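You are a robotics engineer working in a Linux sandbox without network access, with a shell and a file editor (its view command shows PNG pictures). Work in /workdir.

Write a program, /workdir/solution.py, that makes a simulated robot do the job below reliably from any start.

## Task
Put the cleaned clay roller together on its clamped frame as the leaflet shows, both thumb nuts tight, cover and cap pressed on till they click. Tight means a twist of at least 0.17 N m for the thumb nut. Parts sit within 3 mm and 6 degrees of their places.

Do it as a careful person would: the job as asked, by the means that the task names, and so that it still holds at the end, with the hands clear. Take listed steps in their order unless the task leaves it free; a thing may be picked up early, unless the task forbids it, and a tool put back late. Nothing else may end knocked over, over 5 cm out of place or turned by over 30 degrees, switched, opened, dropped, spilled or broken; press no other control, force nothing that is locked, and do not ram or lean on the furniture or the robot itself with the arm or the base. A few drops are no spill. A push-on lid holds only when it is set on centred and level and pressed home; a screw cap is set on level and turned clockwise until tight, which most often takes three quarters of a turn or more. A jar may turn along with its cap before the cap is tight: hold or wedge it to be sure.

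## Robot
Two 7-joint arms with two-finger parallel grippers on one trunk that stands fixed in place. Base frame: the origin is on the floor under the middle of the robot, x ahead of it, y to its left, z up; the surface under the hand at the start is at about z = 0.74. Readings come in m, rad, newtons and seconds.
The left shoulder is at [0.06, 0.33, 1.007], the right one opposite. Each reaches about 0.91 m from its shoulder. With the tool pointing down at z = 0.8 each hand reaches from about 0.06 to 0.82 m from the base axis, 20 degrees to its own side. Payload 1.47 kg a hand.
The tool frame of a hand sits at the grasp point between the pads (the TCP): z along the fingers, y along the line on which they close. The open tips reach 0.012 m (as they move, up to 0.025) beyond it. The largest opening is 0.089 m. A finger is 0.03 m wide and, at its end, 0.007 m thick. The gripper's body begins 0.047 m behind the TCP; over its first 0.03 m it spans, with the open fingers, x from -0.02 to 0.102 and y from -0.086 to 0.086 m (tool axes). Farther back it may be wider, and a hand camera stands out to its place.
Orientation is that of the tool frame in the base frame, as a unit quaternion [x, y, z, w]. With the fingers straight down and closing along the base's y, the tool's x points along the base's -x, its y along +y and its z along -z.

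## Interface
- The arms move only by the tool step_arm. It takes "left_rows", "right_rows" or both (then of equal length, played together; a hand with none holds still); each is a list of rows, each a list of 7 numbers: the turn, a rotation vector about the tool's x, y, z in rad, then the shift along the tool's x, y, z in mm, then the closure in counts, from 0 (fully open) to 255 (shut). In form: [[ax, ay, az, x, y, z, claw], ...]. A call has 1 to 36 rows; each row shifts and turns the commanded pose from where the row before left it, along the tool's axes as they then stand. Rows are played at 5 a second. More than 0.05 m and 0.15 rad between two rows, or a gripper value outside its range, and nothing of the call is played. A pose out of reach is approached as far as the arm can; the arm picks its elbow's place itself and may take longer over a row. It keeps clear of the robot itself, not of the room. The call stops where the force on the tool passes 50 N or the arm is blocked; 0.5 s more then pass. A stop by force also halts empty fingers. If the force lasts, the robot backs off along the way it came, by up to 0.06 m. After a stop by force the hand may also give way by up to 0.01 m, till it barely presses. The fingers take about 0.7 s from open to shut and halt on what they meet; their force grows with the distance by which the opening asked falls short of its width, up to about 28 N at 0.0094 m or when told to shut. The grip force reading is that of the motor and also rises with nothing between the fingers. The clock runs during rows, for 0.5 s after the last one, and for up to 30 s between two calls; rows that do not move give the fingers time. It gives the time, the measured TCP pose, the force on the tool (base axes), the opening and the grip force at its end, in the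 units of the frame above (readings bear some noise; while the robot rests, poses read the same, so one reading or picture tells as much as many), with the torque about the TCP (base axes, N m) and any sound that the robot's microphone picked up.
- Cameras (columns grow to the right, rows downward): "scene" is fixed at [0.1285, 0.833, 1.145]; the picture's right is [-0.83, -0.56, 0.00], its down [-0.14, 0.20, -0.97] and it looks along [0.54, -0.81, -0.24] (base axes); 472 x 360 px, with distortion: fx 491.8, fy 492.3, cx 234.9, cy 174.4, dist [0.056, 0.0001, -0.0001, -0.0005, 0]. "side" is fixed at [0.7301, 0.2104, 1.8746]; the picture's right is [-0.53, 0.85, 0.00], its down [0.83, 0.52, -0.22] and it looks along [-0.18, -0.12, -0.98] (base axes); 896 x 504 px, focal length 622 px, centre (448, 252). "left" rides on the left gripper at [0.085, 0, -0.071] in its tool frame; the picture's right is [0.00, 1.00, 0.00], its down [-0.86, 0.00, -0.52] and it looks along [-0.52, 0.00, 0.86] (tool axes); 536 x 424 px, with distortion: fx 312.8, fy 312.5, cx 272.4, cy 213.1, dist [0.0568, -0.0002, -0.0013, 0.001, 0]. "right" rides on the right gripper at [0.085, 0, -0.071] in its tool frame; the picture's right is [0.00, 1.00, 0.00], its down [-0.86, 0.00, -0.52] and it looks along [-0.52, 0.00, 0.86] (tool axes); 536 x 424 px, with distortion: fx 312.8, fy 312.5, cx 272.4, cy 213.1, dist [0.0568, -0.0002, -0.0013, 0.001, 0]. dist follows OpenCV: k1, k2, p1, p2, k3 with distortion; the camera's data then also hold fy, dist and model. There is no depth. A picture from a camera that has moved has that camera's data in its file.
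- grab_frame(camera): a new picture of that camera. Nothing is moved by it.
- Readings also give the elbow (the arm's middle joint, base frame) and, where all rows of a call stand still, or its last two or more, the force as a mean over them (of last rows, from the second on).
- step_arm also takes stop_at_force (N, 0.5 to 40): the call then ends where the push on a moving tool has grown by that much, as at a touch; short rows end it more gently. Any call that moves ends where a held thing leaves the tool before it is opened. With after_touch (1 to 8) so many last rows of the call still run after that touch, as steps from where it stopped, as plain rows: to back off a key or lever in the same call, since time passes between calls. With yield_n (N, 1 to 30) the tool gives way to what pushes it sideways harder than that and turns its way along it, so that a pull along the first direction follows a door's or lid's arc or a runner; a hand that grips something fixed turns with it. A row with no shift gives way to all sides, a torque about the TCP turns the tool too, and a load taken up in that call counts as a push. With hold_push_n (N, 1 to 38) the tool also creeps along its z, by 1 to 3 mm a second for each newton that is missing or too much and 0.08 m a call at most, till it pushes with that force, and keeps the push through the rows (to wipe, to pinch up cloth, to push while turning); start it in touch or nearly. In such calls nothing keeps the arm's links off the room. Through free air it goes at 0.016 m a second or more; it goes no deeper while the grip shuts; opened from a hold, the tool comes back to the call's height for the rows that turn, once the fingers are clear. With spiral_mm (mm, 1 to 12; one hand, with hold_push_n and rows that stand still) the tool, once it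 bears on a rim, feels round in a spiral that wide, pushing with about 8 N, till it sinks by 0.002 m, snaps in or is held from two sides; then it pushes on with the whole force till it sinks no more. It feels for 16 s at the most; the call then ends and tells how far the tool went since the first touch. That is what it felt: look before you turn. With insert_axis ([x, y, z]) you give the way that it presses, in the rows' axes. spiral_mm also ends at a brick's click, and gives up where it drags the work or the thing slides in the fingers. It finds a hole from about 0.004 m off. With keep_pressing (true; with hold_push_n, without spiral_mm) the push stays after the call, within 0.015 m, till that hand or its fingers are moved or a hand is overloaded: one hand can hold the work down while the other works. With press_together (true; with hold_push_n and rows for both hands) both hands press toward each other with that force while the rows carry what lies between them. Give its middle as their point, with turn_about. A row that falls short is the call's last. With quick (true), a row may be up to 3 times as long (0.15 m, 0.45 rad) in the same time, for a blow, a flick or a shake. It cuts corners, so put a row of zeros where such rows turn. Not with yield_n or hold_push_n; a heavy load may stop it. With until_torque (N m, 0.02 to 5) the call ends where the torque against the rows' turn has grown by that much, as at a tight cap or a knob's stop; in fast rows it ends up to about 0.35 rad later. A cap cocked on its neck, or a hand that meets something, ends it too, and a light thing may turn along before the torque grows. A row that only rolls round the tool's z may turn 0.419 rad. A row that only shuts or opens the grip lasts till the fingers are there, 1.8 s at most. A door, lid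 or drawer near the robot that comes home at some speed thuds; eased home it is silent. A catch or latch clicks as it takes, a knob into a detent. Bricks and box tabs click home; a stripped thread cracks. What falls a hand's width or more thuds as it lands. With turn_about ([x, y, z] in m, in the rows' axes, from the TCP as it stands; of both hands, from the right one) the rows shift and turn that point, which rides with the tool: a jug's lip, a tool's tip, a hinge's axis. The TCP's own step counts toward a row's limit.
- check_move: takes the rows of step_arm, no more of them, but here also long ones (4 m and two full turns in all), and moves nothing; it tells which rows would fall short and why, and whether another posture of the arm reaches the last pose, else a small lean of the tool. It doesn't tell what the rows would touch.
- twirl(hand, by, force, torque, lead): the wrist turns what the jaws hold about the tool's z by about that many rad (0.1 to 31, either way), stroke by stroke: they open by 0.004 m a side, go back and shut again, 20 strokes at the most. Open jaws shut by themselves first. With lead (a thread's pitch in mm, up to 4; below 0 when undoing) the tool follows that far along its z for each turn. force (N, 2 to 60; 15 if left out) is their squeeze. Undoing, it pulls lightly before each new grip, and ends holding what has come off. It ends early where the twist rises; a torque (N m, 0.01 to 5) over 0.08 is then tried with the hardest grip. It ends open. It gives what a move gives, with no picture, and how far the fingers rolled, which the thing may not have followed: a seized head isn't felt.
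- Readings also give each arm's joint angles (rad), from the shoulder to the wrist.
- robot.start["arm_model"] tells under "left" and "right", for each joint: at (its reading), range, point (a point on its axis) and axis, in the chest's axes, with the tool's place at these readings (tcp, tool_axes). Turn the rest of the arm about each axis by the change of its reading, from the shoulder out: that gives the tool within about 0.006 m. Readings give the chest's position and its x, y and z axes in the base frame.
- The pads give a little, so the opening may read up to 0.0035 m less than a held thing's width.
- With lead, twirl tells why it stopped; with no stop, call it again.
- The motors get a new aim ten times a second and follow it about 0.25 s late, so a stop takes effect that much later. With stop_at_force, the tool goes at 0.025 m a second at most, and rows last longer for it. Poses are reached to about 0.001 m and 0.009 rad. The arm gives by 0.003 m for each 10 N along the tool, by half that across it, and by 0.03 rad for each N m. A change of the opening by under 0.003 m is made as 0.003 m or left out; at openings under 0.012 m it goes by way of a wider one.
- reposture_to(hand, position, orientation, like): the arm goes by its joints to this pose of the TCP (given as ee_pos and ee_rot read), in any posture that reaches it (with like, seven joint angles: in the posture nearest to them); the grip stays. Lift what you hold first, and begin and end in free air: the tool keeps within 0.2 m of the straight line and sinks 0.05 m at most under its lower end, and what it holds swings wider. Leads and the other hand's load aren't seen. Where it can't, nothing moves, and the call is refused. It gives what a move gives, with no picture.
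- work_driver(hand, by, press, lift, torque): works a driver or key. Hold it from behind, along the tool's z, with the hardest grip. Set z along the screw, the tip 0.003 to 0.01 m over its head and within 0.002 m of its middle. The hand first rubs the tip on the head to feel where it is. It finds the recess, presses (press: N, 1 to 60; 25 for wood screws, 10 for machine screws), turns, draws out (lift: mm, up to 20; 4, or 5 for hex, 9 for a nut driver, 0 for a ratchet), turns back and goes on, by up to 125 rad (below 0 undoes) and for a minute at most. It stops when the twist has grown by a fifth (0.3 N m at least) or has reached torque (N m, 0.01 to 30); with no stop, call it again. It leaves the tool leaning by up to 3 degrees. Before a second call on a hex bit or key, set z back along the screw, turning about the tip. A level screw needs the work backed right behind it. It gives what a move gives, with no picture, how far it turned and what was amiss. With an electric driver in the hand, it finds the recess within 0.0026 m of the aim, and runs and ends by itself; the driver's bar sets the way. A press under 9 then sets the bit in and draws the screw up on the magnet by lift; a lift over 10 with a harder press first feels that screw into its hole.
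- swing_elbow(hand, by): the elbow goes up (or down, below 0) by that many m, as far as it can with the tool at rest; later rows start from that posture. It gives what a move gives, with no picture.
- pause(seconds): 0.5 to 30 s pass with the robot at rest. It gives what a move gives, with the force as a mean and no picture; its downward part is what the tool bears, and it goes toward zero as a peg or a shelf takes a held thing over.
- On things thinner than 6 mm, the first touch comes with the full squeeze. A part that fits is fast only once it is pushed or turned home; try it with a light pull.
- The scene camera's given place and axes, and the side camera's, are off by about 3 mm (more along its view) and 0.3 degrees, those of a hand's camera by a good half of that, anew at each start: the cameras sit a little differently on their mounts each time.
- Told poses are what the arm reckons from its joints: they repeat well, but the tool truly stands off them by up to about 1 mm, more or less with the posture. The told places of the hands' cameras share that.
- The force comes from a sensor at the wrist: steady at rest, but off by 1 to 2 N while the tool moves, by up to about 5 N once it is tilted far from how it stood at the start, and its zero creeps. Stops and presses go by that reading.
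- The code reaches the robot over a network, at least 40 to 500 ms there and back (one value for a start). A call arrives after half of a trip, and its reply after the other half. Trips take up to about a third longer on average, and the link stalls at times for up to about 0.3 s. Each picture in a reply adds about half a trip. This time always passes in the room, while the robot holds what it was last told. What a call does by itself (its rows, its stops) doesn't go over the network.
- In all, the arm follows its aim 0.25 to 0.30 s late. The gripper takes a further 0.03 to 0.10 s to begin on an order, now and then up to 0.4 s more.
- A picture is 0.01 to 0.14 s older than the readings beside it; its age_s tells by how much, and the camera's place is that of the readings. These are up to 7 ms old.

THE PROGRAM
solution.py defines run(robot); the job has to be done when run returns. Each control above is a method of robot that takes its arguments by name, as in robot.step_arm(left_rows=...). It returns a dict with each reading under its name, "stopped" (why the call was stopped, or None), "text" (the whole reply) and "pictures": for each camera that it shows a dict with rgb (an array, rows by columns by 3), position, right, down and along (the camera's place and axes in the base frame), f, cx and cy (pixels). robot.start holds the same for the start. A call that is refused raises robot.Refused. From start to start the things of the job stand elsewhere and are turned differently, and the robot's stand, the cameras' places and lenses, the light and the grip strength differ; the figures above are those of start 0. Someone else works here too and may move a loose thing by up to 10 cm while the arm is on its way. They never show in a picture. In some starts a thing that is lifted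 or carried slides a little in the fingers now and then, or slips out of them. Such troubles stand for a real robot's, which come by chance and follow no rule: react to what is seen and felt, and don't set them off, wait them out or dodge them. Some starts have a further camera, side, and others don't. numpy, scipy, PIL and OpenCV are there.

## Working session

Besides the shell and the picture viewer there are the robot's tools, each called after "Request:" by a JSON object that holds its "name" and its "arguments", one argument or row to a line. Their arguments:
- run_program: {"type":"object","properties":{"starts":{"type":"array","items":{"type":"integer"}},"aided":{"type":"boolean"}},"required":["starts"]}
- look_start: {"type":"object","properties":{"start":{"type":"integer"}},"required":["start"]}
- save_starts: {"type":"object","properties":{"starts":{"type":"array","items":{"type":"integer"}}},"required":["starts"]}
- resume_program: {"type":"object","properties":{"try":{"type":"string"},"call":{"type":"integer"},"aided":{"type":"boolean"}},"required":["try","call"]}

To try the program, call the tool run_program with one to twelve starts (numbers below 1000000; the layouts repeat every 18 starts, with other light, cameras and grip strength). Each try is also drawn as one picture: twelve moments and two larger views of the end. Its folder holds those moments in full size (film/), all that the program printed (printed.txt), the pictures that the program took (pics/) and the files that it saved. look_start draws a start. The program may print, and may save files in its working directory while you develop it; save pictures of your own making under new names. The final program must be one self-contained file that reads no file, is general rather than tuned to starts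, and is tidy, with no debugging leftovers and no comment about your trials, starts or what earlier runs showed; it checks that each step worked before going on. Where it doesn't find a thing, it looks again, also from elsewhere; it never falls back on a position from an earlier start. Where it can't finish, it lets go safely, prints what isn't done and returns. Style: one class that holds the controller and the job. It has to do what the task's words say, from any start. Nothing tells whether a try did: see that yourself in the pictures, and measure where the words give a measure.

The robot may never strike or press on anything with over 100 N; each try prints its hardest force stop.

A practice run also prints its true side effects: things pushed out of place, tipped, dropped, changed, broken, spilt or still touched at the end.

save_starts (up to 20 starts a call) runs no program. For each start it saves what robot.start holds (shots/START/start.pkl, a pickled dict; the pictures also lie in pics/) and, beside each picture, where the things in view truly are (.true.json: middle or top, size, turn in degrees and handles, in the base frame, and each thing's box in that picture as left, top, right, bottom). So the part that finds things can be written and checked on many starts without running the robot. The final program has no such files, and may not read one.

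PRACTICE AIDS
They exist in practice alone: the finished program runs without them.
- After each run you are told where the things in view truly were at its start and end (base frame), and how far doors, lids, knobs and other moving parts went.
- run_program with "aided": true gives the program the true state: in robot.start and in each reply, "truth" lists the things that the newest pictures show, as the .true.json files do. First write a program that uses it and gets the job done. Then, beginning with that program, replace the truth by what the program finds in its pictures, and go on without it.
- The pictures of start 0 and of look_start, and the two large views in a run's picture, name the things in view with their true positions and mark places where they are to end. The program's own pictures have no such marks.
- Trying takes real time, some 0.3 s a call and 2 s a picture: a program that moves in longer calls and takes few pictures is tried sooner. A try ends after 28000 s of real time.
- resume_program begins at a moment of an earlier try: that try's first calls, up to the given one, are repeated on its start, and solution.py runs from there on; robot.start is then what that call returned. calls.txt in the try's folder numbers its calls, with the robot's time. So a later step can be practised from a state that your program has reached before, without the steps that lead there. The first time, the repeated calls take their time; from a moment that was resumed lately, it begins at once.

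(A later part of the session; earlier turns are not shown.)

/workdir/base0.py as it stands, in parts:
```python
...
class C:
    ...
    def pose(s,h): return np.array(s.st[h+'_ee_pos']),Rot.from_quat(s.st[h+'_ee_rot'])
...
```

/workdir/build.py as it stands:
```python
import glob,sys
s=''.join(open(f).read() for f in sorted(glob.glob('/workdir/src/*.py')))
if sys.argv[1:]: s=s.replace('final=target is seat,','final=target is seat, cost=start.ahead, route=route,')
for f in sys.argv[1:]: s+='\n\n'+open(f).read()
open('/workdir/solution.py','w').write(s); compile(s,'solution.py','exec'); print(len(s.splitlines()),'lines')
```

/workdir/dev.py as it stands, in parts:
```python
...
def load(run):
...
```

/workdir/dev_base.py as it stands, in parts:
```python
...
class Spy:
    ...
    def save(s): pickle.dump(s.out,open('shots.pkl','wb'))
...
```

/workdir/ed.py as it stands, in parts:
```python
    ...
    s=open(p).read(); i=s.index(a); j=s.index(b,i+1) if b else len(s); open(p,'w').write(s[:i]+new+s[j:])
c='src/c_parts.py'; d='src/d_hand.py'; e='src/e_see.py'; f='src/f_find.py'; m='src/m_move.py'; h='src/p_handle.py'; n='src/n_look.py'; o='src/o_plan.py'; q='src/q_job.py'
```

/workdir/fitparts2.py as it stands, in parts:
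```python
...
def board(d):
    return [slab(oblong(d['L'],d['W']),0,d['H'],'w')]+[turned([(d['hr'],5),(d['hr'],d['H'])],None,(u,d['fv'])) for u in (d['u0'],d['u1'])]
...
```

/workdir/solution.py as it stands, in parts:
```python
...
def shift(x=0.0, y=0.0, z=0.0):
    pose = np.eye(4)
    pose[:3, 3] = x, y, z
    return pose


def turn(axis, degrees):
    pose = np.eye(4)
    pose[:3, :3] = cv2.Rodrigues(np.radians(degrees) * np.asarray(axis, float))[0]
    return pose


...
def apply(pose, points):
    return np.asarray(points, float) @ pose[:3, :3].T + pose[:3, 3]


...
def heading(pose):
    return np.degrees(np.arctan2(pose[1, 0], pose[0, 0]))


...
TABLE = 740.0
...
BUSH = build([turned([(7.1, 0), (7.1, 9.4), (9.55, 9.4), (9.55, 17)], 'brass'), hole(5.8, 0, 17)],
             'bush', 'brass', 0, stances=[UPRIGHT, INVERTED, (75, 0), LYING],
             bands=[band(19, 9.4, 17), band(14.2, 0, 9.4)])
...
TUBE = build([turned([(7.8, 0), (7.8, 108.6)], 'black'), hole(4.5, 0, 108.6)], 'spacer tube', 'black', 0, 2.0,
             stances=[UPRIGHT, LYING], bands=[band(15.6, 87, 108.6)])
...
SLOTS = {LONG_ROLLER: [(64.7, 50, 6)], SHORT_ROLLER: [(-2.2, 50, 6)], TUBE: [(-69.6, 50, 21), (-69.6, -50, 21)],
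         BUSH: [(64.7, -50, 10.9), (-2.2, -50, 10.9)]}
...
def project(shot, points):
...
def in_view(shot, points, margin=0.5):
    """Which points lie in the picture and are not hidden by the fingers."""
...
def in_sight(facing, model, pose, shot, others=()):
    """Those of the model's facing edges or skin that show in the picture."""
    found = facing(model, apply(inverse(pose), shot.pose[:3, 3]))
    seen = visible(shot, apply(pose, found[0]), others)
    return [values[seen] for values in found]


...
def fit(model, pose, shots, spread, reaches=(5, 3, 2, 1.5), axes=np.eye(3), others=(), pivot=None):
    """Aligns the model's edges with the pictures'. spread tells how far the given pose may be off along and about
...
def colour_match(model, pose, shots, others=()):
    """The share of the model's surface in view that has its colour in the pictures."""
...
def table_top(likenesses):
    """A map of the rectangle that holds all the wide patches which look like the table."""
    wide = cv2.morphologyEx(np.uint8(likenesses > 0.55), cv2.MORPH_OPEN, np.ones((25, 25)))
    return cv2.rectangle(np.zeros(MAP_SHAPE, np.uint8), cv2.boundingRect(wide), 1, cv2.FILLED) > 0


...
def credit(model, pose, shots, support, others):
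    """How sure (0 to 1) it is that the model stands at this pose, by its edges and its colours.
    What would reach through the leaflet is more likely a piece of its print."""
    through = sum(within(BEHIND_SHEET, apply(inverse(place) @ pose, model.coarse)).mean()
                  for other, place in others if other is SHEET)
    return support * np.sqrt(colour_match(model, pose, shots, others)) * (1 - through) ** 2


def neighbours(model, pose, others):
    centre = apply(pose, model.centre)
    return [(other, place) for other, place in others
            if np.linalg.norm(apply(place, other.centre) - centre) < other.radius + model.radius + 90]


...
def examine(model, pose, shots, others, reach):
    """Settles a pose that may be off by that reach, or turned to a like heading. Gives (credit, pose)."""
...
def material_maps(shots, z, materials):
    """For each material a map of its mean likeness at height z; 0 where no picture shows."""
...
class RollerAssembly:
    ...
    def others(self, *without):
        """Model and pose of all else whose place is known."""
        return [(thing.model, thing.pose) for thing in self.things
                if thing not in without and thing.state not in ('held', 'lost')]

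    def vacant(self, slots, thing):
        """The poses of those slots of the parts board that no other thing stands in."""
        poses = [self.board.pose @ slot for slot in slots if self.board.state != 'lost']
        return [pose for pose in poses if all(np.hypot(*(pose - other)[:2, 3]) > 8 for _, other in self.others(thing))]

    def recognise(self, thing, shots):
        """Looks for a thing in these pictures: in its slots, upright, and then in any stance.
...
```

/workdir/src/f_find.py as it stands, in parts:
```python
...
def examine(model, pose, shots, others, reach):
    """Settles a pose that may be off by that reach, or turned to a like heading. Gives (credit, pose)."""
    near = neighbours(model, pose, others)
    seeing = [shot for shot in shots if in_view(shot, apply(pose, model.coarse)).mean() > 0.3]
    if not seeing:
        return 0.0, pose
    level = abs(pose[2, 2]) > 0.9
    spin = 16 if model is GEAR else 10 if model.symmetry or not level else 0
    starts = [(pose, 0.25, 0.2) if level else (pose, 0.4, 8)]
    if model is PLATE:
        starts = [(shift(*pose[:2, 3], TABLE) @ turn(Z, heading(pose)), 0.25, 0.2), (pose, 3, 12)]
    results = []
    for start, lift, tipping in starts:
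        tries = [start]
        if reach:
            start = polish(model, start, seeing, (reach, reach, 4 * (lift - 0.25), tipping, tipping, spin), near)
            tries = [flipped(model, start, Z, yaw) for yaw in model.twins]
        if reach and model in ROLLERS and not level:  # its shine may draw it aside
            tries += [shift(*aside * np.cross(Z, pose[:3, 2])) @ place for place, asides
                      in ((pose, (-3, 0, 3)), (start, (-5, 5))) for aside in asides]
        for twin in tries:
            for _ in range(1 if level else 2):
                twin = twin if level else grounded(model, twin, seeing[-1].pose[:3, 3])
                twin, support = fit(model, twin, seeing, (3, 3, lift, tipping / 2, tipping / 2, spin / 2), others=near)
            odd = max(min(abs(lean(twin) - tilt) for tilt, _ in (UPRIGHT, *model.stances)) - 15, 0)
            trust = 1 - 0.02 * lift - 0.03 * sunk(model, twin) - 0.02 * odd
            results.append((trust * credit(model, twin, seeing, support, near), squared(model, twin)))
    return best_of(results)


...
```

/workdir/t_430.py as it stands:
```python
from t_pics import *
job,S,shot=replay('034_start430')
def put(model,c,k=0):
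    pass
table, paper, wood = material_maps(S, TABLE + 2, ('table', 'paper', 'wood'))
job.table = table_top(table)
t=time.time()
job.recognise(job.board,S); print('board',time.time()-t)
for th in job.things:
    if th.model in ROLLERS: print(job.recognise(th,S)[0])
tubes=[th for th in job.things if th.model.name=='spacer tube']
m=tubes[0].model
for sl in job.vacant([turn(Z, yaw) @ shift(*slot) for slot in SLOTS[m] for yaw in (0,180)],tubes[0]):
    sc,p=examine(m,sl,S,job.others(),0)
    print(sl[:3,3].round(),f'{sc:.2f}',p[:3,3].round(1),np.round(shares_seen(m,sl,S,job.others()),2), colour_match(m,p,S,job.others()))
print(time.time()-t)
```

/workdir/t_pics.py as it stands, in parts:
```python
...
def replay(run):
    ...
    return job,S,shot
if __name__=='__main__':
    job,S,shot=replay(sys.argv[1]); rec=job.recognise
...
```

```bash
cd /workdir && export OMP_NUM_THREADS=1 PYTHONPATH=.:$PYTHONPATH && sed -n 582,706p solution.py; cat >> t_430.py <<'E'
sl=job.vacant([turn(Z, yaw) @ shift(*slot) for slot in SLOTS[m] for yaw in (0,180)],tubes[0])[-1]
tiles=[]
for k in (1,2,3,4):
    s=S[k]
    p,sup=fit(m,sl,[s],(3,3,.25,.1,.1,0),others=job.others())
    print(k,s.hand,sup,p[:3,3].round(1),colour_match(m,p,[s],job.others()))
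    img=cv2.resize(s.raw,None,fx=2,fy=2,interpolation=cv2.INTER_CUBIC)
    pts=in_sight(facing_edges,m,sl,s,job.others())
    for u,v in project(s,pts[0]) if len(pts[0]) else []: cv2.circle(img,(int(2*u),int(2*v)),1,(255,0,0),-1)
    tiles.append(img)
Image.fromarray(np.vstack([np.hstack(tiles[:2]),np.hstack(tiles[2:])])).resize((1600,1266)).save('pics/t430.png')
E
timeout 300 python3 t_430.py; python3 - <<'E'
import json,glob
for f in glob.glob('/workdir/shots/16/pics/*.true.json')[:1]+glob.glob('/workdir/shots/16/*.true.json')[:1]:
    d=json.load(open(f)); print(str(d)[:1500])
E
```

```text
def in_view(shot, points, margin=0.5):
    """Which points lie in the picture and are not hidden by the fingers."""
    pixels = project(shot, points)
    seen = np.all((pixels > 3) & (pixels < np.array(shot.rgb.shape[1::-1]) - 4), 1)
    seen &= (points - shot.pose[:3, 3]) @ shot.pose[:3, 2] > 20
    to_tool = inverse(shot.tool)
    fingers = hand_boxes(shot.opening)[:-3] + np.array([[-margin], [margin]])
    seen[seen] = ~behind_boxes(fingers, apply(to_tool, shot.pose[:3, 3]), apply(to_tool, points[seen]))
    return seen


def hidden_by(model, pose, eye, points, start=0.6):
    """Which points the model, standing at this pose, hides from the eye."""
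    to_model = inverse(pose)
    points = apply(to_model, points)
    rays = unit(apply(to_model, eye) - points)
    spans = (np.array([model.low, model.high])[:, None] - points) / np.where(rays == 0, 1e-9, rays)
    enter, leave = np.maximum(spans.min(0).max(1), start), spans.max(0).min(1)
    hidden = enter < leave
    steps = enter[hidden, None] + (leave - enter)[hidden, None] * np.linspace(0, 1, 36) ** 1.6
    hidden[hidden] = inside(model.solids, points[hidden, None] + rays[hidden, None] * steps[..., None]).any(1)
    return hidden


def visible(shot, points, others):
    seen = in_view(shot, points)
    for model, pose in others:
        seen[seen] = ~hidden_by(model, pose, shot.pose[:3, 3], points[seen])
    return seen


def facing_edges(model, eye):
    """Points, directions and outward normals of the edges that the eye sees (model axes), and which are outlines."""
    facing = np.einsum('nkj,nj->nk', model.edges[:, 2:], eye - model.edges[:, 0]) > 0
    outline = facing[:, 0] != facing[:, 1]
    chosen = np.flatnonzero(outline | (model.sharp & facing[:, 0]))
    lifted = model.edges[chosen, 0] + 0.15 * (model.edges[chosen, 2] + model.edges[chosen, 3])
    chosen = chosen[~hidden_by(model, np.eye(4), eye, lifted)]
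    return model.edges[chosen, 0], model.edges[chosen, 1], unit(model.edges[chosen, 2:].sum(1)), outline[chosen]


def facing_skin(model, eye, count=200):
    """Some of the surface points that the eye sees (model axes), and their colours."""
    chosen = np.flatnonzero(np.sum(model.normals * unit(eye - model.skin), 1) > 0.4)
    chosen = np.random.default_rng(0).permutation(chosen)[:count]
    chosen = chosen[~hidden_by(model, np.eye(4), eye, model.skin[chosen] + 2.5 * model.normals[chosen])]
    return model.skin[chosen], model.colours[chosen]


def in_sight(facing, model, pose, shot, others=()):
    """Those of the model's facing edges or skin that show in the picture."""
    found = facing(model, apply(inverse(pose), shot.pose[:3, 3]))
    seen = visible(shot, apply(pose, found[0]), others)
    return [values[seen] for values in found]


def picture_normals(shot, points, directions):
    pixels = project(shot, points)
    along = unit(project(shot, points + 0.1 * directions) - pixels)
    return pixels, np.stack([along[..., 1], -along[..., 0]], -1)


def edge_strength(shot, pixels, normals):
    """The colour gradient across an edge with these normals, less a share of that along it."""
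    dx, dy = (sample(slope, pixels) for slope in shot.slopes)
    across = np.linalg.norm(dx * normals[..., :1] + dy * normals[..., 1:], axis=-1)
    along = np.linalg.norm(dy * normals[..., :1] - dx * normals[..., 1:], axis=-1)
    return np.maximum(across - 0.7 * along, 0)


def nearest_edges(shot, pixels, normals, reach):
    """For each pixel the offset, along its normal, of the likeliest edge, and its clearness (0 to 1)."""
    offsets = np.arange(-reach - 0.5, reach + 0.6, 0.5)
    strength = edge_strength(shot, pixels[:, None] + offsets[:, None] * normals[:, None], normals[:, None])
    before, here, after = strength[:, :-2], strength[:, 1:-1], strength[:, 2:]
    contrast = here / sample(shot.level, pixels)
    clearness = np.where((here >= before) & (here > after), contrast ** 2 / (contrast ** 2 + 0.04 ** 2), 0)
    best = np.argmax(clearness * np.exp(-0.8 * (offsets[1:-1] / reach) ** 2), 1)
    pick = np.arange(len(pixels)), best
    fine = 0.25 * (after - before)[pick] / np.maximum((2 * here - before - after)[pick], 1e-6)
    return offsets[1:-1][best] + np.clip(fine, -0.25, 0.25), clearness[pick]


def crowd(pixels):
    """How many of these pixels fall together with each, as they do on edges that are seen end on."""
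    _, owners, counts = np.unique(np.rint(pixels / 1.5) @ (1, 4096), return_inverse=True, return_counts=True)
    return counts[owners]


def fit(model, pose, shots, spread, reaches=(5, 3, 2, 1.5), axes=np.eye(3), others=(), pivot=None):
    """Aligns the model's edges with the pictures'. spread tells how far the given pose may be off along and about
    the axes; blur and bevels may also swell or shrink the part. Returns the pose and the share of edges seen."""
    basis = np.c_[np.kron(np.eye(2), axes) * np.array(spread, float), np.zeros(6)]
    centre = apply(pose, model.centre if pivot is None else pivot)
    state, support = np.zeros(7), 0.0
    for reach in reaches:
        current = nudged(pose, basis @ state, centre)
        slopes, offsets, weights, votes = [], [], [], []
        for shot in shots:
            points, directions, outward, outline = in_sight(facing_edges, model, current, shot, others)
            if len(points) < 8:
                continue
            points, swell = apply(current, points + SWELL * state[6] * outward), SWELL * outward @ current[:3, :3].T
            pixels, normals = picture_normals(shot, points, directions @ current[:3, :3].T)
            offset, clearness = nearest_edges(shot, pixels, normals, reach)
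            push = np.stack([np.sum((project(shot, points + 0.1 * axis) - pixels) * normals, 1) * 10
                             for axis in np.eye(3)], 1)
            lever = points - centre - (basis @ state)[:3]
            slopes.append(np.c_[np.c_[push, np.radians(np.cross(lever, push))] @ basis[:, :6], np.sum(push * swell, 1)])
            offsets.append(offset)
            weights.append(clearness)
            votes.append(np.where(outline, 1.0, 0.5) / crowd(pixels))
        if not slopes:
            return pose, 0.0
        slopes, offsets, weights, votes = map(np.concatenate, (slopes, offsets, weights, votes))
        step = np.zeros(7)
        for scale in (reach, reach / 2, reach / 3, reach / 4):
            trust = weights / (1 + ((offsets - slopes @ step) / scale) ** 2) ** 2 * EVIDENCE / len(weights)
            step = np.linalg.solve(slopes.T @ (slopes * trust[:, None]) + np.eye(7),
                                   slopes.T @ (trust * offsets) - state)
        state += step
        support = np.average(weights * np.exp(-((offsets - slopes @ step) / 1.1) ** 2), weights=votes)
    return nudged(pose, basis @ state, centre), support


board 6.314492225646973
0.46344156711445444
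0.4607316937994599
[527.  45. 761.] 0.01 [526.8  49.4 761.3] [0.01 0.01 0.01 1.01 1.01 0.57 0.63 0.01 0.01 0.01] 0.01132370984701997
[637. 176. 761.] 0.63 [637.  176.4 760.7] [0.01 0.1  0.16 1.01 0.94 0.01 0.01 0.01 0.01 0.01] 0.6215377718590899
[538. 184. 761.] 0.00 [538.  184.1 761. ] [0.01 0.25 0.25 0.74 0.66 0.01 0.01 0.01 0.01 0.01] 0.4432518689466613
6.832512617111206
1 left 0.9669142314242819 [537.5 182.9 761. ] 0.36082084407995685
2 left 0.9668431665133047 [536.4 183.6 761. ] 0.36195062796060906
3 left 0.9646144543747042 [537.2 184.7 761. ] 0.0
4 left 0.9607445867540018 [537.7 183.9 761. ] 0.0
{'time_s': 0.0, 'things': [{'name': 'roller bush', 'centre': [0.536, -0.192, 0.76], 'size': [0.019, 0.019, 0.017], 'yaw': -109.0, 'tilt': 0, 'foot_top_z': [0.752, 0.769], 'box': [424, 266, 434, 276]}, {'name': 'long roller', 'centre': [0.626, 0.044, 0.83], 'size': [0.022, 0.022, 0.167], 'yaw': -94.0, 'tilt': 0, 'foot_top_z': [0.746, 0.913], 'box': [325, 160, 347, 196]}, {'name': 'roller gear', 'centre': [0.4, -0.312, 0.748], 'size': [0.029, 0.029, 0.016], 'yaw': -28.0, 'tilt': 0, 'foot_top_z': [0.74, 0.756], 'box': [451, 350, 466, 365]}, {'name': 'roller bush', 'centre': [0.717, 0.033, 0.748], 'size': [0.019, 0.019, 0.017], 'yaw': 129.0, 'tilt': 0, 'foot_top_z': [0.74, 0.757], 'box': [360, 153, 369, 163]}, {'name': 'short roller', 'centre': [0.631, 0.111, 0.818], 'size': [0.022, 0.022, 0.144], 'yaw': -94.0, 'tilt': 0, 'foot_top_z': [0.746, 0.89], 'box': [297, 151, 319, 183]}, {'name': 'roller gear', 'centre': [0.385, -0.388, 0.748], 'size': [0.029, 0.029, 0.016], 'yaw': -134.0, 'tilt': 0, 'foot_top_z': [0.74, 0.756], 'box': [484, 372, 499, 387]}, {'name': 'spacer tube', 'centre': [0.636, 0.178, 0.815], 'size': [0.015, 0.015, 0.109], 'yaw': -94.0, 'tilt': 0, 'foot_top_z': [0.761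, 0.87], 'box': [267, 139, 290, 168]}, {'name': 'spacer tube', 'centre': [0.536, 0.185, 0.815], 'size': [0.015, 0.015, 0.109], 'yaw': -94.0, 'tilt': 0, 'foot_top_z': [0.761, 0.87], 'box': [240, 182, 266, 208]}, {'name': 'roller side plate', 'centre': [0.738, -0.503, 0.754], 'size': [0.152, 0.066, 0.012]
```

View /workdir/pics/t430.png

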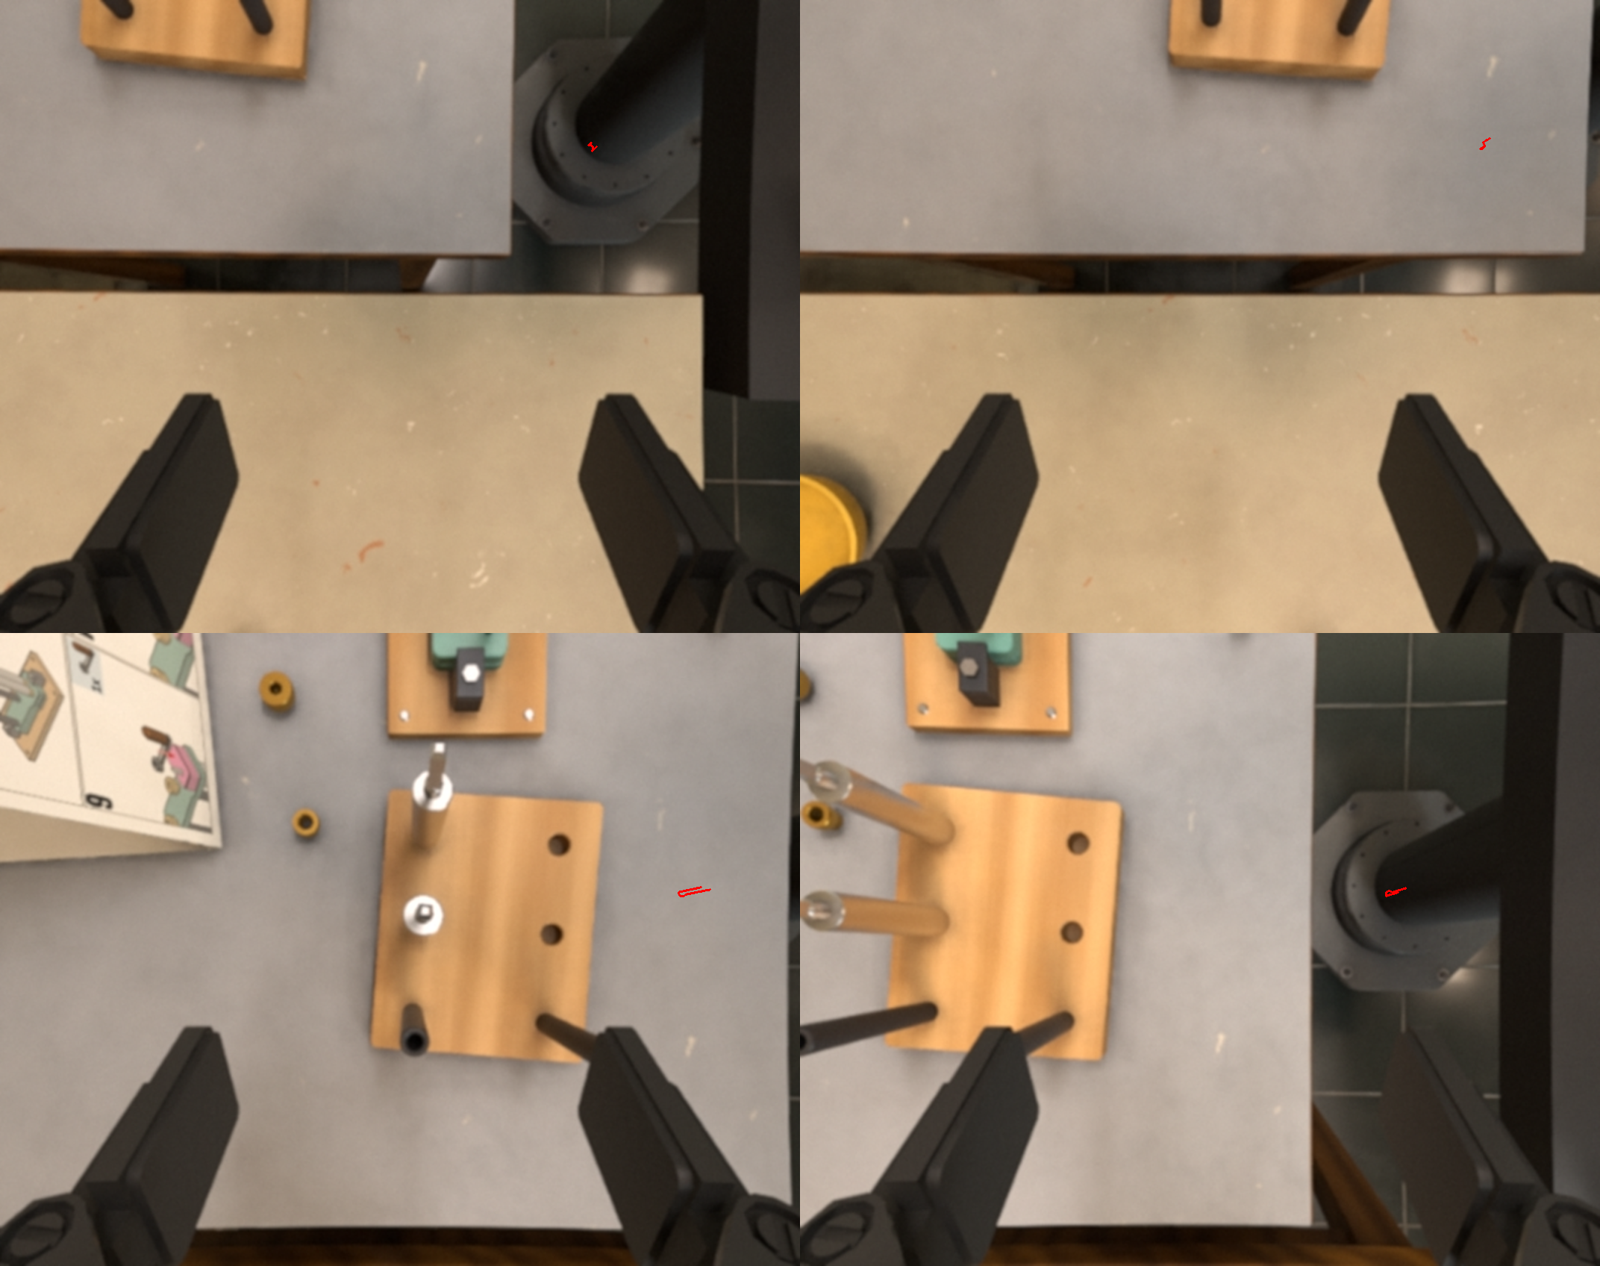

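```bash
cd /workdir && sed -n 755,805p solution.py; sed -n 127,140p solution.py; sed -n 192,226p solution.py; grep -n "^TUBE" -A2 solution.py
```

```text
          'ivory': [(0, 0.09, 0.4), (0.03, 0.15, 0.15), (0.07, 0.2, -0.3), (0.1, 0.2, -0.7)],
          'brown': [(0.26, 0.28, -0.3), (0.3, 0.34, -0.8), (0.3, 0.36, -1.3)],
          'pink': [(0.67, -0.35, 0.05), (0.48, -0.25, 0.1), (0.38, -0.21, 0.12), (0.65, -0.3, -0.6),
                   (0.77, -0.33, -0.35), (0.85, -0.32, -0.8), (0.85, -0.3, -1.15)],
          'green': [(-0.32, 0.1, -0.15), (-0.2, 0.05, 0.1), (-0.28, 0.1, -0.7)],
          'black': [(0.02, 0, -0.8), (0.06, 0.06, -1.3), (0.1, 0.1, -1.8), (0.18, 0.22, -1.4)],
          'steel': [(0, 0, 0.4), (0, 0.02, -0.15), (0.06, 0.1, -0.57), (0.26, 0.4, -0.45)]}
SHADE_SPREAD = np.array([0.09, 0.14, 0.3], np.float32)
DOUBTFUL, LIKELY, CLEAR, SURE = 0.22, 0.3, 0.34, 0.45  # credits of a sighting
SURVEY = [(540, 590), (430, 400), (640, 400), (640, 130), (430, 130),
          (430, -140), (640, -140), (640, -410), (430, -410), (540, -600)]
LOOKOUTS = list(itertools.product((420, 660), (520, 270, 20, -230, -480, -700)))
MAP_CORNER, MAP_CELL, MAP_SHAPE = (100, -900), 3, (330, 600)
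LEDGES = 0.0, 11.5, 20.3, 29.5, 150.0  # the table, the frame's foot, the parts board, the cheek, the side plate


def shades_of(rgb):
    red, green, blue = np.moveaxis(np.log(rgb + 6), -1, 0)
    return np.stack([red - green, green - blue, (red + green + blue) / 3], -1)


def commonest_shade(shades, guess):
    """The centre of the cluster of shades that lies nearest to the guess."""
    for width in (0.1, 0.07, 0.05, 0.04, 0.04):
        weights = np.exp(-np.sum(((shades - guess) / (width, width, 0.5)) ** 2, 1))
        guess = (weights @ shades + 20 * guess) / (weights.sum() + 20)
    return guess


def likeness(shot, pixels, material):
    """How much (0 to 1) the picture looks like that material at these pixels."""
    shades = (shades_of(sample(shot.rgb, pixels)) - shot.grey)[..., None, :]
    return np.exp(-0.5 * np.min(np.sum(((shades - SHADES[material]) / SHADE_SPREAD) ** 2, -1), -1))


def pixel_grid(shot, spacing):
    height, width = shot.rgb.shape[:2]
    return np.mgrid[4:width - 4:spacing, 4:height - 4:spacing].reshape(2, -1).T


def colour_match(model, pose, shots, others=()):
    """The share of the model's surface in view that has its colour in the pictures."""
    matches = [[]]
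    for shot in shots:
        points, colours = in_sight(facing_skin, model, pose, shot, others)
        pixels = project(shot, apply(pose, points))
        matches += [likeness(shot, pixels[colours == colour], colour) for colour in set(colours)]
    matches = np.concatenate(matches)
    return matches.sum() / (len(matches) + 10)


def solid(outline, profile, colour=None, at=(0, 0)):
    """An outline stacked along z by a profile of (scale, z); without a colour it is a hole."""
    outline = np.asarray(outline, float)
    dense = np.concatenate([np.linspace(a, b, 40, endpoint=False)
                            for a, b in zip(outline, np.roll(outline, -1, 0))])
    angles = np.linspace(-np.pi, np.pi, 1441)
    radii = np.interp(angles, np.arctan2(dense[:, 1], dense[:, 0]), np.hypot(*dense.T),
                      period=2 * np.pi)
    return Record(outline=outline, profile=np.array(profile, float), colour=colour,
                  at=np.array(at, float), radii=radii)


def turned(profile, colour=None, at=(0, 0)):
    return solid(ring(40), profile, colour, at)
def build(solids, name, colour, symmetry, spacing=1.5, twins=(0,), stances=((0, 0),), bands=(), weight=0.0):
    """A model: its edges, and a skin of surface points with their normals and colours. It repeats
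    every symmetry degrees (0 if it is round), and looks much the same at the headings in twins.
    A weight (N) is given where it can swing the part between the pads."""
    edges = np.concatenate([edges_of(body, spacing) for body in solids])
    outward = unit(edges[:, 2] + edges[:, 3])
    edges = edges[~inside(solids, edges[:, 0] + 0.3 * outward)
                  & inside(solids, edges[:, 0] - 0.3 * outward)]
    low, high = edges[:, 0].min(0), edges[:, 0].max(0)
    axes = [np.linspace(a + 0.4, b - 0.4, int((b - a) / spacing) + 2) for a, b in zip(low, high)]
    grid = np.stack(np.meshgrid(*axes, indexing='ij'), -1).reshape(-1, 3)
    grid = grid[inside(solids, grid)]
    around = np.concatenate([np.eye(3), -np.eye(3)])
    bare = ~inside(solids, grid[:, None] + spacing * around)
    skin, normals = grid[bare.any(1)], unit(bare[bare.any(1)] @ around)
    colours = np.empty(len(skin), object)
    for body in solids:
        if body.colour:
            colours[within(body, skin)] = body.colour
    sharp = np.sum(edges[:, 2] * edges[:, 3], 1) < 0.85
    cloud = thinned(np.concatenate([edges[:, 0], skin]), spacing)
    return Record(solids=solids, name=name, colour=colour, symmetry=symmetry, twins=twins, stances=stances,
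                  bands=bands, edges=edges, sharp=sharp, skin=skin, normals=normals, colours=colours,
                  cloud=cloud, coarse=thinned(cloud, 6), low=low, high=high, weight=weight, balance=grid.mean(0),
                  centre=(low + high) / 2, radius=np.linalg.norm(high - low) / 2)


# ---------------------------------------------------------------- the parts

TABLE = 740.0
FRONT, BACK = (51.1, -12.5), (51.1, 12.5)
RODS = (-58.2, -13.0), (-4.1, 13.0)
SQUARE = oblong(1, 1)


270:TUBE = build([turned([(7.8, 0), (7.8, 108.6)], 'black'), hole(4.5, 0, 108.6)], 'spacer tube', 'black', 0, 2.0,
271-             stances=[UPRIGHT, LYING], bands=[band(15.6, 87, 108.6)])
272-PLATE = build([slab(cheek_outline(), 0.4, 11.2, 'green')]
```

```bash
cd /workdir && export OMP_NUM_THREADS=1 PYTHONPATH=.:$PYTHONPATH && nproc && grep -n "examine(" solution.py && cat dev.py | head -20 && cat > t_slots.py <<'E'
from t_pics import *
import dev,sys
from multiprocessing import Pool
def one(run):
    try: job,S,shot=replay(run)
    except Exception as e: return run+' '+repr(e)
    table, paper, wood = material_maps(S, TABLE + 2, ('table', 'paper', 'wood'))
    job.table = table_top(table)
    job.recognise(job.board,S)
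    if job.board.state=='lost': return run+' no board'
    out=[run]
    for m in (LONG_ROLLER,SHORT_ROLLER,TUBE,BUSH):
        th=[t for t in job.things if t.model is m][0]
        row=[]
        for sl in [job.board.pose@turn(Z, yaw) @ shift(*slot) for slot in SLOTS[m] for yaw in (0,180)]:
            others=job.others()
            a=examine(m,sl,S,others,0)[0]
            shares=[in_view(s,apply(sl,m.coarse)).mean() for s in S]
            seeing=[s for s,h in zip(S,shares) if h>0.1]
            near=neighbours(m,sl,others); spin=10 if m.symmetry else 0
            p,sup=fit(m,sl,seeing,(3,3,.25,.1,.1,spin/2),others=near)
            b=0.995*credit(m,p,seeing,sup,near)
            row.append(f'{a:.2f}>{b:.2f}')
        out.append(m.name[:5]+' '+' '.join(row))
    return ' | '.join(out)
if __name__=='__main__':
    runs=sorted(d.split('/')[-1] for d in glob.glob('/workdir/runs/*') if int(d.split('start')[1])>=400)
    print(len(runs))
    with Pool(int(sys.argv[1])) as p:
        for r in p.imap(one,runs[::-1]): print(r,flush=True)
E
timeout 240 python3 t_slots.py $(nproc)
```

```text
1
1084:def examine(model, pose, shots, others, reach):
1130:        found += [examine(model, pose, shots, others, 13) for _, pose in distinct(model, guesses, count)]
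1155:    found = [examine(model, pose, shots, others, 5) for pose in guesses]
1462:            found = ([examine(model, slot, shots, others, 0) for slot in slots + thing.seats] if stances is None
1759:            score, pose = best_of(examine(model, expected, shots[-1:], others, reach) for reach in (0, 5))
1760:            pose = examine(model, pose, shots, others, 0)[1]
import glob,pickle,os
_here=os.path.dirname(os.path.abspath(__file__))
exec(''.join(open(f).read() for f in sorted(glob.glob(_here+'/'+os.environ.get('SRC','src')+'/*.py'))).replace('final=target is seat,','final=target is seat, cost=start.ahead, route=route,'))
from PIL import Image, ImageDraw
from geo import tile
def told_cam(p):
    T=shift(*np.array(p['position'])*1000); T[:3,:3]=Rotation.from_matrix(np.array([p['right'],p['down'],p['along']]).T).as_matrix(); return T
def told_tool(st,h):
    T=shift(*np.array(st[h+'_ee_pos'])*1000); T[:3,:3]=Rotation.from_quat(st[h+'_ee_rot']).as_matrix(); return T
def loadshots(run,mounts=None):
    out=[]; P=pickle.load(open(f'{_here}/runs/{run}/shots.pkl','rb')); bias={}
    if mounts is None and os.path.exists(f'{_here}/runs/{run}/mounts.pkl'): mounts=pickle.load(open(f'{_here}/runs/{run}/mounts.pkl','rb'))
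    for h in ('left','right'):
        d=[told_cam(p)[:3,3]-(told_tool(p['st'],h)@CAMERA_MOUNT)[:3,3] for p in P if p['hand']==h]
        if d: bias[h]=np.median(d,0)
    for p in P:
        h=p['hand']; tool=shift(*-bias[h])@told_cam(p)@inverse(CAMERA_MOUNT)
        s=make_shot(p,tool,p['st'][h+'_opening']*1000); s.pose=tool@(mounts[h] if mounts else CAMERA_MOUNT); s.hand=h; s.tag=p['tag']; s.raw=p['rgb']; s.st=p['st']; s.truth=p.get('truth'); out.append(s)
    return out
def overlay(shot,items,size=440,pad=1.15,gamma=0.75,label='',full=False,dots=True):
49
034_start435 | long  0.16>0.16 0.50>0.50 | short 0.06>0.05 0.52>0.52 | space 0.02>0.02 0.74>0.74 0.10>0.10 0.68>0.68 | bush 0.08>0.08 0.14>0.14 0.13>0.13 0.12>0.12
034_start434 | long  0.17>0.17 0.53>0.53 | short 0.06>0.06 0.49>0.49 | space 0.01>0.03 0.82>0.82 0.11>0.11 0.73>0.73 | bush 0.08>0.08 0.11>0.11 0.11>0.11 0.14>0.14
034_start433 | long  0.18>0.18 0.58>0.56 | short 0.06>0.06 0.50>0.50 | space 0.03>0.03 0.68>0.68 0.14>0.15 0.65>0.65 | bush 0.08>0.08 0.10>0.10 0.08>0.08 0.12>0.12
034_start432 | long  0.11>0.11 0.54>0.54 | short 0.04>0.04 0.55>0.54 | space 0.01>0.01 0.71>0.71 0.09>0.09 0.68>0.68 | bush 0.07>0.07 0.14>0.14 0.15>0.15 0.10>0.10
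034_start431 | long  0.12>0.12 0.57>0.49 | short 0.04>0.04 0.48>0.48 | space 0.01>0.01 0.72>0.70 0.09>0.08 0.64>0.64 | bush 0.07>0.07 0.12>0.12 0.12>0.12 0.13>0.13
034_start430 | long  0.16>0.18 0.46>0.46 | short 0.04>0.04 0.46>0.46 | space 0.01>0.01 0.63>0.63 0.07>0.07 0.00>0.51 | bush 0.08>0.08 0.11>0.11 0.11>0.11 0.14>0.14
034_start429 | long  0.15>0.14 0.49>0.48 | short 0.06>0.06 0.58>0.58 | space 0.01>0.01 0.68>0.68 0.09>0.09 0.67>0.67 | bush 0.07>0.07 0.17>0.17 0.09>0.09 0.11>0.11
034_start428 | long  0.15>0.15 0.40>0.40 | short 0.06>0.07 0.41>0.41 | space 0.01>0.01 0.71>0.71 0.06>0.06 0.64>0.64 | bush 0.07>0.07 0.12>0.12 0.11>0.11 0.11>0.11
034_start427 | long  0.11>0.11 0.52>0.52 | short 0.05>0.05 0.55>0.55 | space 0.01>0.01 0.61>0.61 0.07>0.07 0.72>0.70 | bush 0.08>0.08 0.13>0.14 0.12>0.12 0.14>0.14
032_start5738 FileNotFoundError(2, 'No such file or directory')
031_start5738 FileNotFoundError(2, 'No such file or directory')
029_start5738 FileNotFoundError(2, 'No such file or directory')
028_start5738 | long  0.21>0.21 0.49>0.49 | short 0.08>0.08 0.46>0.46 | space 0.02>0.02 0.71>0.71 0.11>0.11 0.72>0.72 | bush 0.07>0.07 0.12>0.12 0.09>0.09 0.12>0.12
027_start5843 | long  0.18>0.16 0.60>0.60 | short 0.06>0.06 0.58>0.58 | space 0.01>0.01 0.76>0.76 0.07>0.07 0.73>0.73 | bush 0.06>0.06 0.14>0.14 0.15>0.15 0.13>0.13
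027_start5738 | long  0.17>0.17 0.51>0.51 | short 0.08>0.08 0.44>0.44 | space 0.02>0.02 0.70>0.70 0.12>0.12 0.68>0.68 | bush 0.06>0.06 0.12>0.12 0.13>0.13 0.13>0.13
027_start5633 | long  0.13>0.13 0.46>0.45 | short 0.06>0.06 0.43>0.43 | space 0.01>0.01 0.69>0.69 0.06>0.05 0.62>0.59 | bush 0.08>0.08 0.14>0.14 0.14>0.14 0.15>0.15
027_start5528 | long  0.10>0.10 0.51>0.51 | short 0.08>0.08 0.50>0.50 | space 0.01>0.03 0.80>0.80 0.10>0.10 0.73>0.73 | bush 0.08>0.08 0.11>0.11 0.12>0.12 0.14>0.14
027_start5423 | long  0.18>0.16 0.58>0.58 | short 0.07>0.07 0.57>0.57 | space 0.01>0.01 0.70>0.70 0.13>0.13 0.66>0.66 | bush 0.07>0.07 0.11>0.11 0.11>0.11 0.12>0.12
027_start5318 | long  0.19>0.19 0.60>0.60 | short 0.04>0.04 0.50>0.48 | space 0.03>0.03 0.70>0.70 0.13>0.13 0.70>0.70 | bush 0.07>0.07 0.10>0.10 0.11>0.11 0.14>0.14
027_start5213 | long  0.16>0.15 0.46>0.46 | short 0.06>0.06 0.44>0.44 | space 0.01>0.01 0.71>0.71 0.06>0.06 0.70>0.70 | bush 0.08>0.08 0.15>0.15 0.11>0.11 0.12>0.12
027_start5108 | long  0.14>0.14 0.47>0.47 | short 0.06>0.06 0.44>0.44 | space 0.02>0.02 0.74>0.74 0.07>0.07 0.68>0.68 | bush 0.07>0.07 0.12>0.12 0.15>0.15 0.10>0.10
027_start5003 | long  0.14>0.14 0.51>0.51 | short 0.06>0.06 0.48>0.48 | space 0.01>0.01 0.62>0.62 0.08>0.08 0.68>0.68 | bush 0.08>0.08 0.13>0.13 0.16>0.16 0.14>0.14
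026_start426 | long  0.17>0.11 0.56>0.56 | short 0.07>0.08 0.62>0.60 | space 0.02>0.02 0.76>0.76 0.14>0.14 0.76>0.71 | bush 0.06>0.06 0.13>0.13 0.11>0.11 0.11>0.11
026_start425 | long  0.16>0.16 0.52>0.52 | short 0.05>0.05 0.50>0.50 | space 0.01>0.01 0.74>0.74 0.06>0.06 0.72>0.72 | bush 0.07>0.07 0.14>0.14 0.12>0.12 0.12>0.12
026_start424 | long  0.17>0.17 0.38>0.38 | short 0.06>0.06 0.40>0.39 | space 0.02>0.02 0.68>0.53 0.06>0.06 0.57>0.57 | bush 0.07>0.07 0.11>0.11 0.12>0.12 0.13>0.13
026_start423 | long  0.15>0.16 0.50>0.50 | short 0.05>0.05 0.58>0.55 | space 0.02>0.03 0.72>0.72 0.15>0.15 0.55>0.54 | bush 0.06>0.06 0.11>0.11 0.07>0.07 0.14>0.14
026_start422 | long  0.19>0.19 0.62>0.62 | short 0.05>0.08 0.51>0.51 | space 0.02>0.02 0.75>0.75 0.16>0.16 0.69>0.69 | bush 0.07>0.07 0.10>0.10 0.11>0.11 0.13>0.13
026_start421 | long  0.12>0.12 0.55>0.55 | short 0.06>0.09 0.60>0.58 | space 0.03>0.03 0.68>0.68 0.15>0.15 0.72>0.72 | bush 0.06>0.06 0.13>0.13 0.10>0.10 0.11>0.11
026_start420 | long  0.11>0.11 0.59>0.59 | short 0.05>0.05 0.56>0.56 | space 0.02>0.02 0.66>0.66 0.16>0.08 0.64>0.64 | bush 0.07>0.07 0.13>0.13 0.10>0.10 0.12>0.12
026_start419 | long  0.13>0.12 0.53>0.56 | short 0.07>0.07 0.55>0.55 | space 0.02>0.02 0.69>0.69 0.15>0.12 0.59>0.55 | bush 0.07>0.07 0.11>0.11 0.09>0.09 0.10>0.10
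```

```bash
cd /workdir && export OMP_NUM_THREADS=1 PYTHONPATH=.:$PYTHONPATH && sed -n 1752,1773p solution.py && python3 - <<'E'
f='src/f_find.py'; s=open(f).read()
old='''    """Settles a pose that may be off by that reach, or turned to a like heading. Gives (credit, pose)."""
    near = neighbours(model, pose, others)
    seeing = [shot for shot in shots if in_view(shot, apply(pose, model.coarse)).mean() > 0.3]
    if not seeing:
        return 0.0, pose
'''
new='''    """Settles a pose that may be off by that reach, or turned to a like heading. Gives (credit, pose).
    Without a reach, pictures that show only a little of the model count too."""
    near = neighbours(model, pose, others)
    shares = [in_view(shot, apply(pose, model.coarse)).mean() for shot in shots]
    if max(shares, default=0) <= 0.3:
        return 0.0, pose
    seeing = [shot for shot, share in zip(shots, shares) if share > (0.3 if reach else 0.1)]
'''
assert s.count(old)==1
open(f,'w').write(s.replace(old,new))
E
python3 build.py && python3 t_lint.py && diff final_034.txt solution.py; cp solution.py final_035.txt; cp -r src src_bak035; python3 -c "import solution" && timeout 100 python3 t_430.py | head -7
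```

```text
    def recheck(self, part, shots):
        """Settles a part's pose from close by; a part that has moved or gone calls for a new plan."""
        model, others, expected, certain = part.model, self.others(part), part.pose, part.state == 'certain'
        if certain:
            pose = fit(model, expected, shots, (1, 1, 0.3, 0.5, 0.5, 0.5), others=others)[0]
            score = weigh(model, pose, shots[-1:], others)
        else:
            score, pose = best_of(examine(model, expected, shots[-1:], others, reach) for reach in (0, 5))
            pose = examine(model, pose, shots, others, 0)[1]
        area = self.table & vicinity(model, expected, 110)
        found = locate(model, shots[-1:], others, model.stances, area) if score < SURE else []
        rivals = [(merit, place) for merit, place in found if apart(model, place, expected) > 12 * certain
                  and merit > max(score + (0.15 if certain or place[:3, 2] @ pose[:3, 2] > 0 else 0.05), LIKELY)]
        if rivals or score < DOUBTFUL and not certain:
            part.pose, part.state = best_of(rivals)[1] if rivals else expected, 'doubtful'
            raise Setback('it is not where it was seen')
        if score > DOUBTFUL:
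            part.pose = pose
        if apart(model, part.pose, expected) > 8 or angle_between(part.pose, expected) > 14:
            part.state = 'doubtful' if lean(part.pose) > 20 and not certain else part.state
            raise Setback('it lies otherwise than planned')

2068 lines
unused top ['run']
unused methods ['__init__']
unused methods []
unused methods ['__init__']
unused fields set()
unread attrs set()
long []
1085c1085,1086
<     """Settles a pose that may be off by that reach, or turned to a like heading. Gives (credit, pose)."""
---
>     """Settles a pose that may be off by that reach, or turned to a like heading. Gives (credit, pose).
>     Without a reach, pictures that show only a little of the model count too."""
1087,1088c1088,1089
<     seeing = [shot for shot in shots if in_view(shot, apply(pose, model.coarse)).mean() > 0.3]
<     if not seeing:
---
>     shares = [in_view(shot, apply(pose, model.coarse)).mean() for shot in shots]
>     if max(shares, default=0) <= 0.3:
1089a1091
>     seeing = [shot for shot, share in zip(shots, shares) if share > (0.3 if reach else 0.1)]
board 6.231625080108643
0.46344156711445444
0.4607316937994599
[527.  45. 761.] 0.01 [526.8  49.4 761.3] [0.01 0.01 0.01 1.01 1.01 0.57 0.63 0.01 0.01 0.01] 0.01132370984701997
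[637. 176. 761.] 0.63 [637.  176.4 760.7] [0.01 0.1  0.16 1.01 0.94 0.01 0.01 0.01 0.01 0.01] 0.6202182607810537
[538. 184. 761.] 0.51 [537.8 184.  761. ] [0.01 0.25 0.25 0.74 0.66 0.01 0.01 0.01 0.01 0.01] 0.43939790159232556
6.8003973960876465
```

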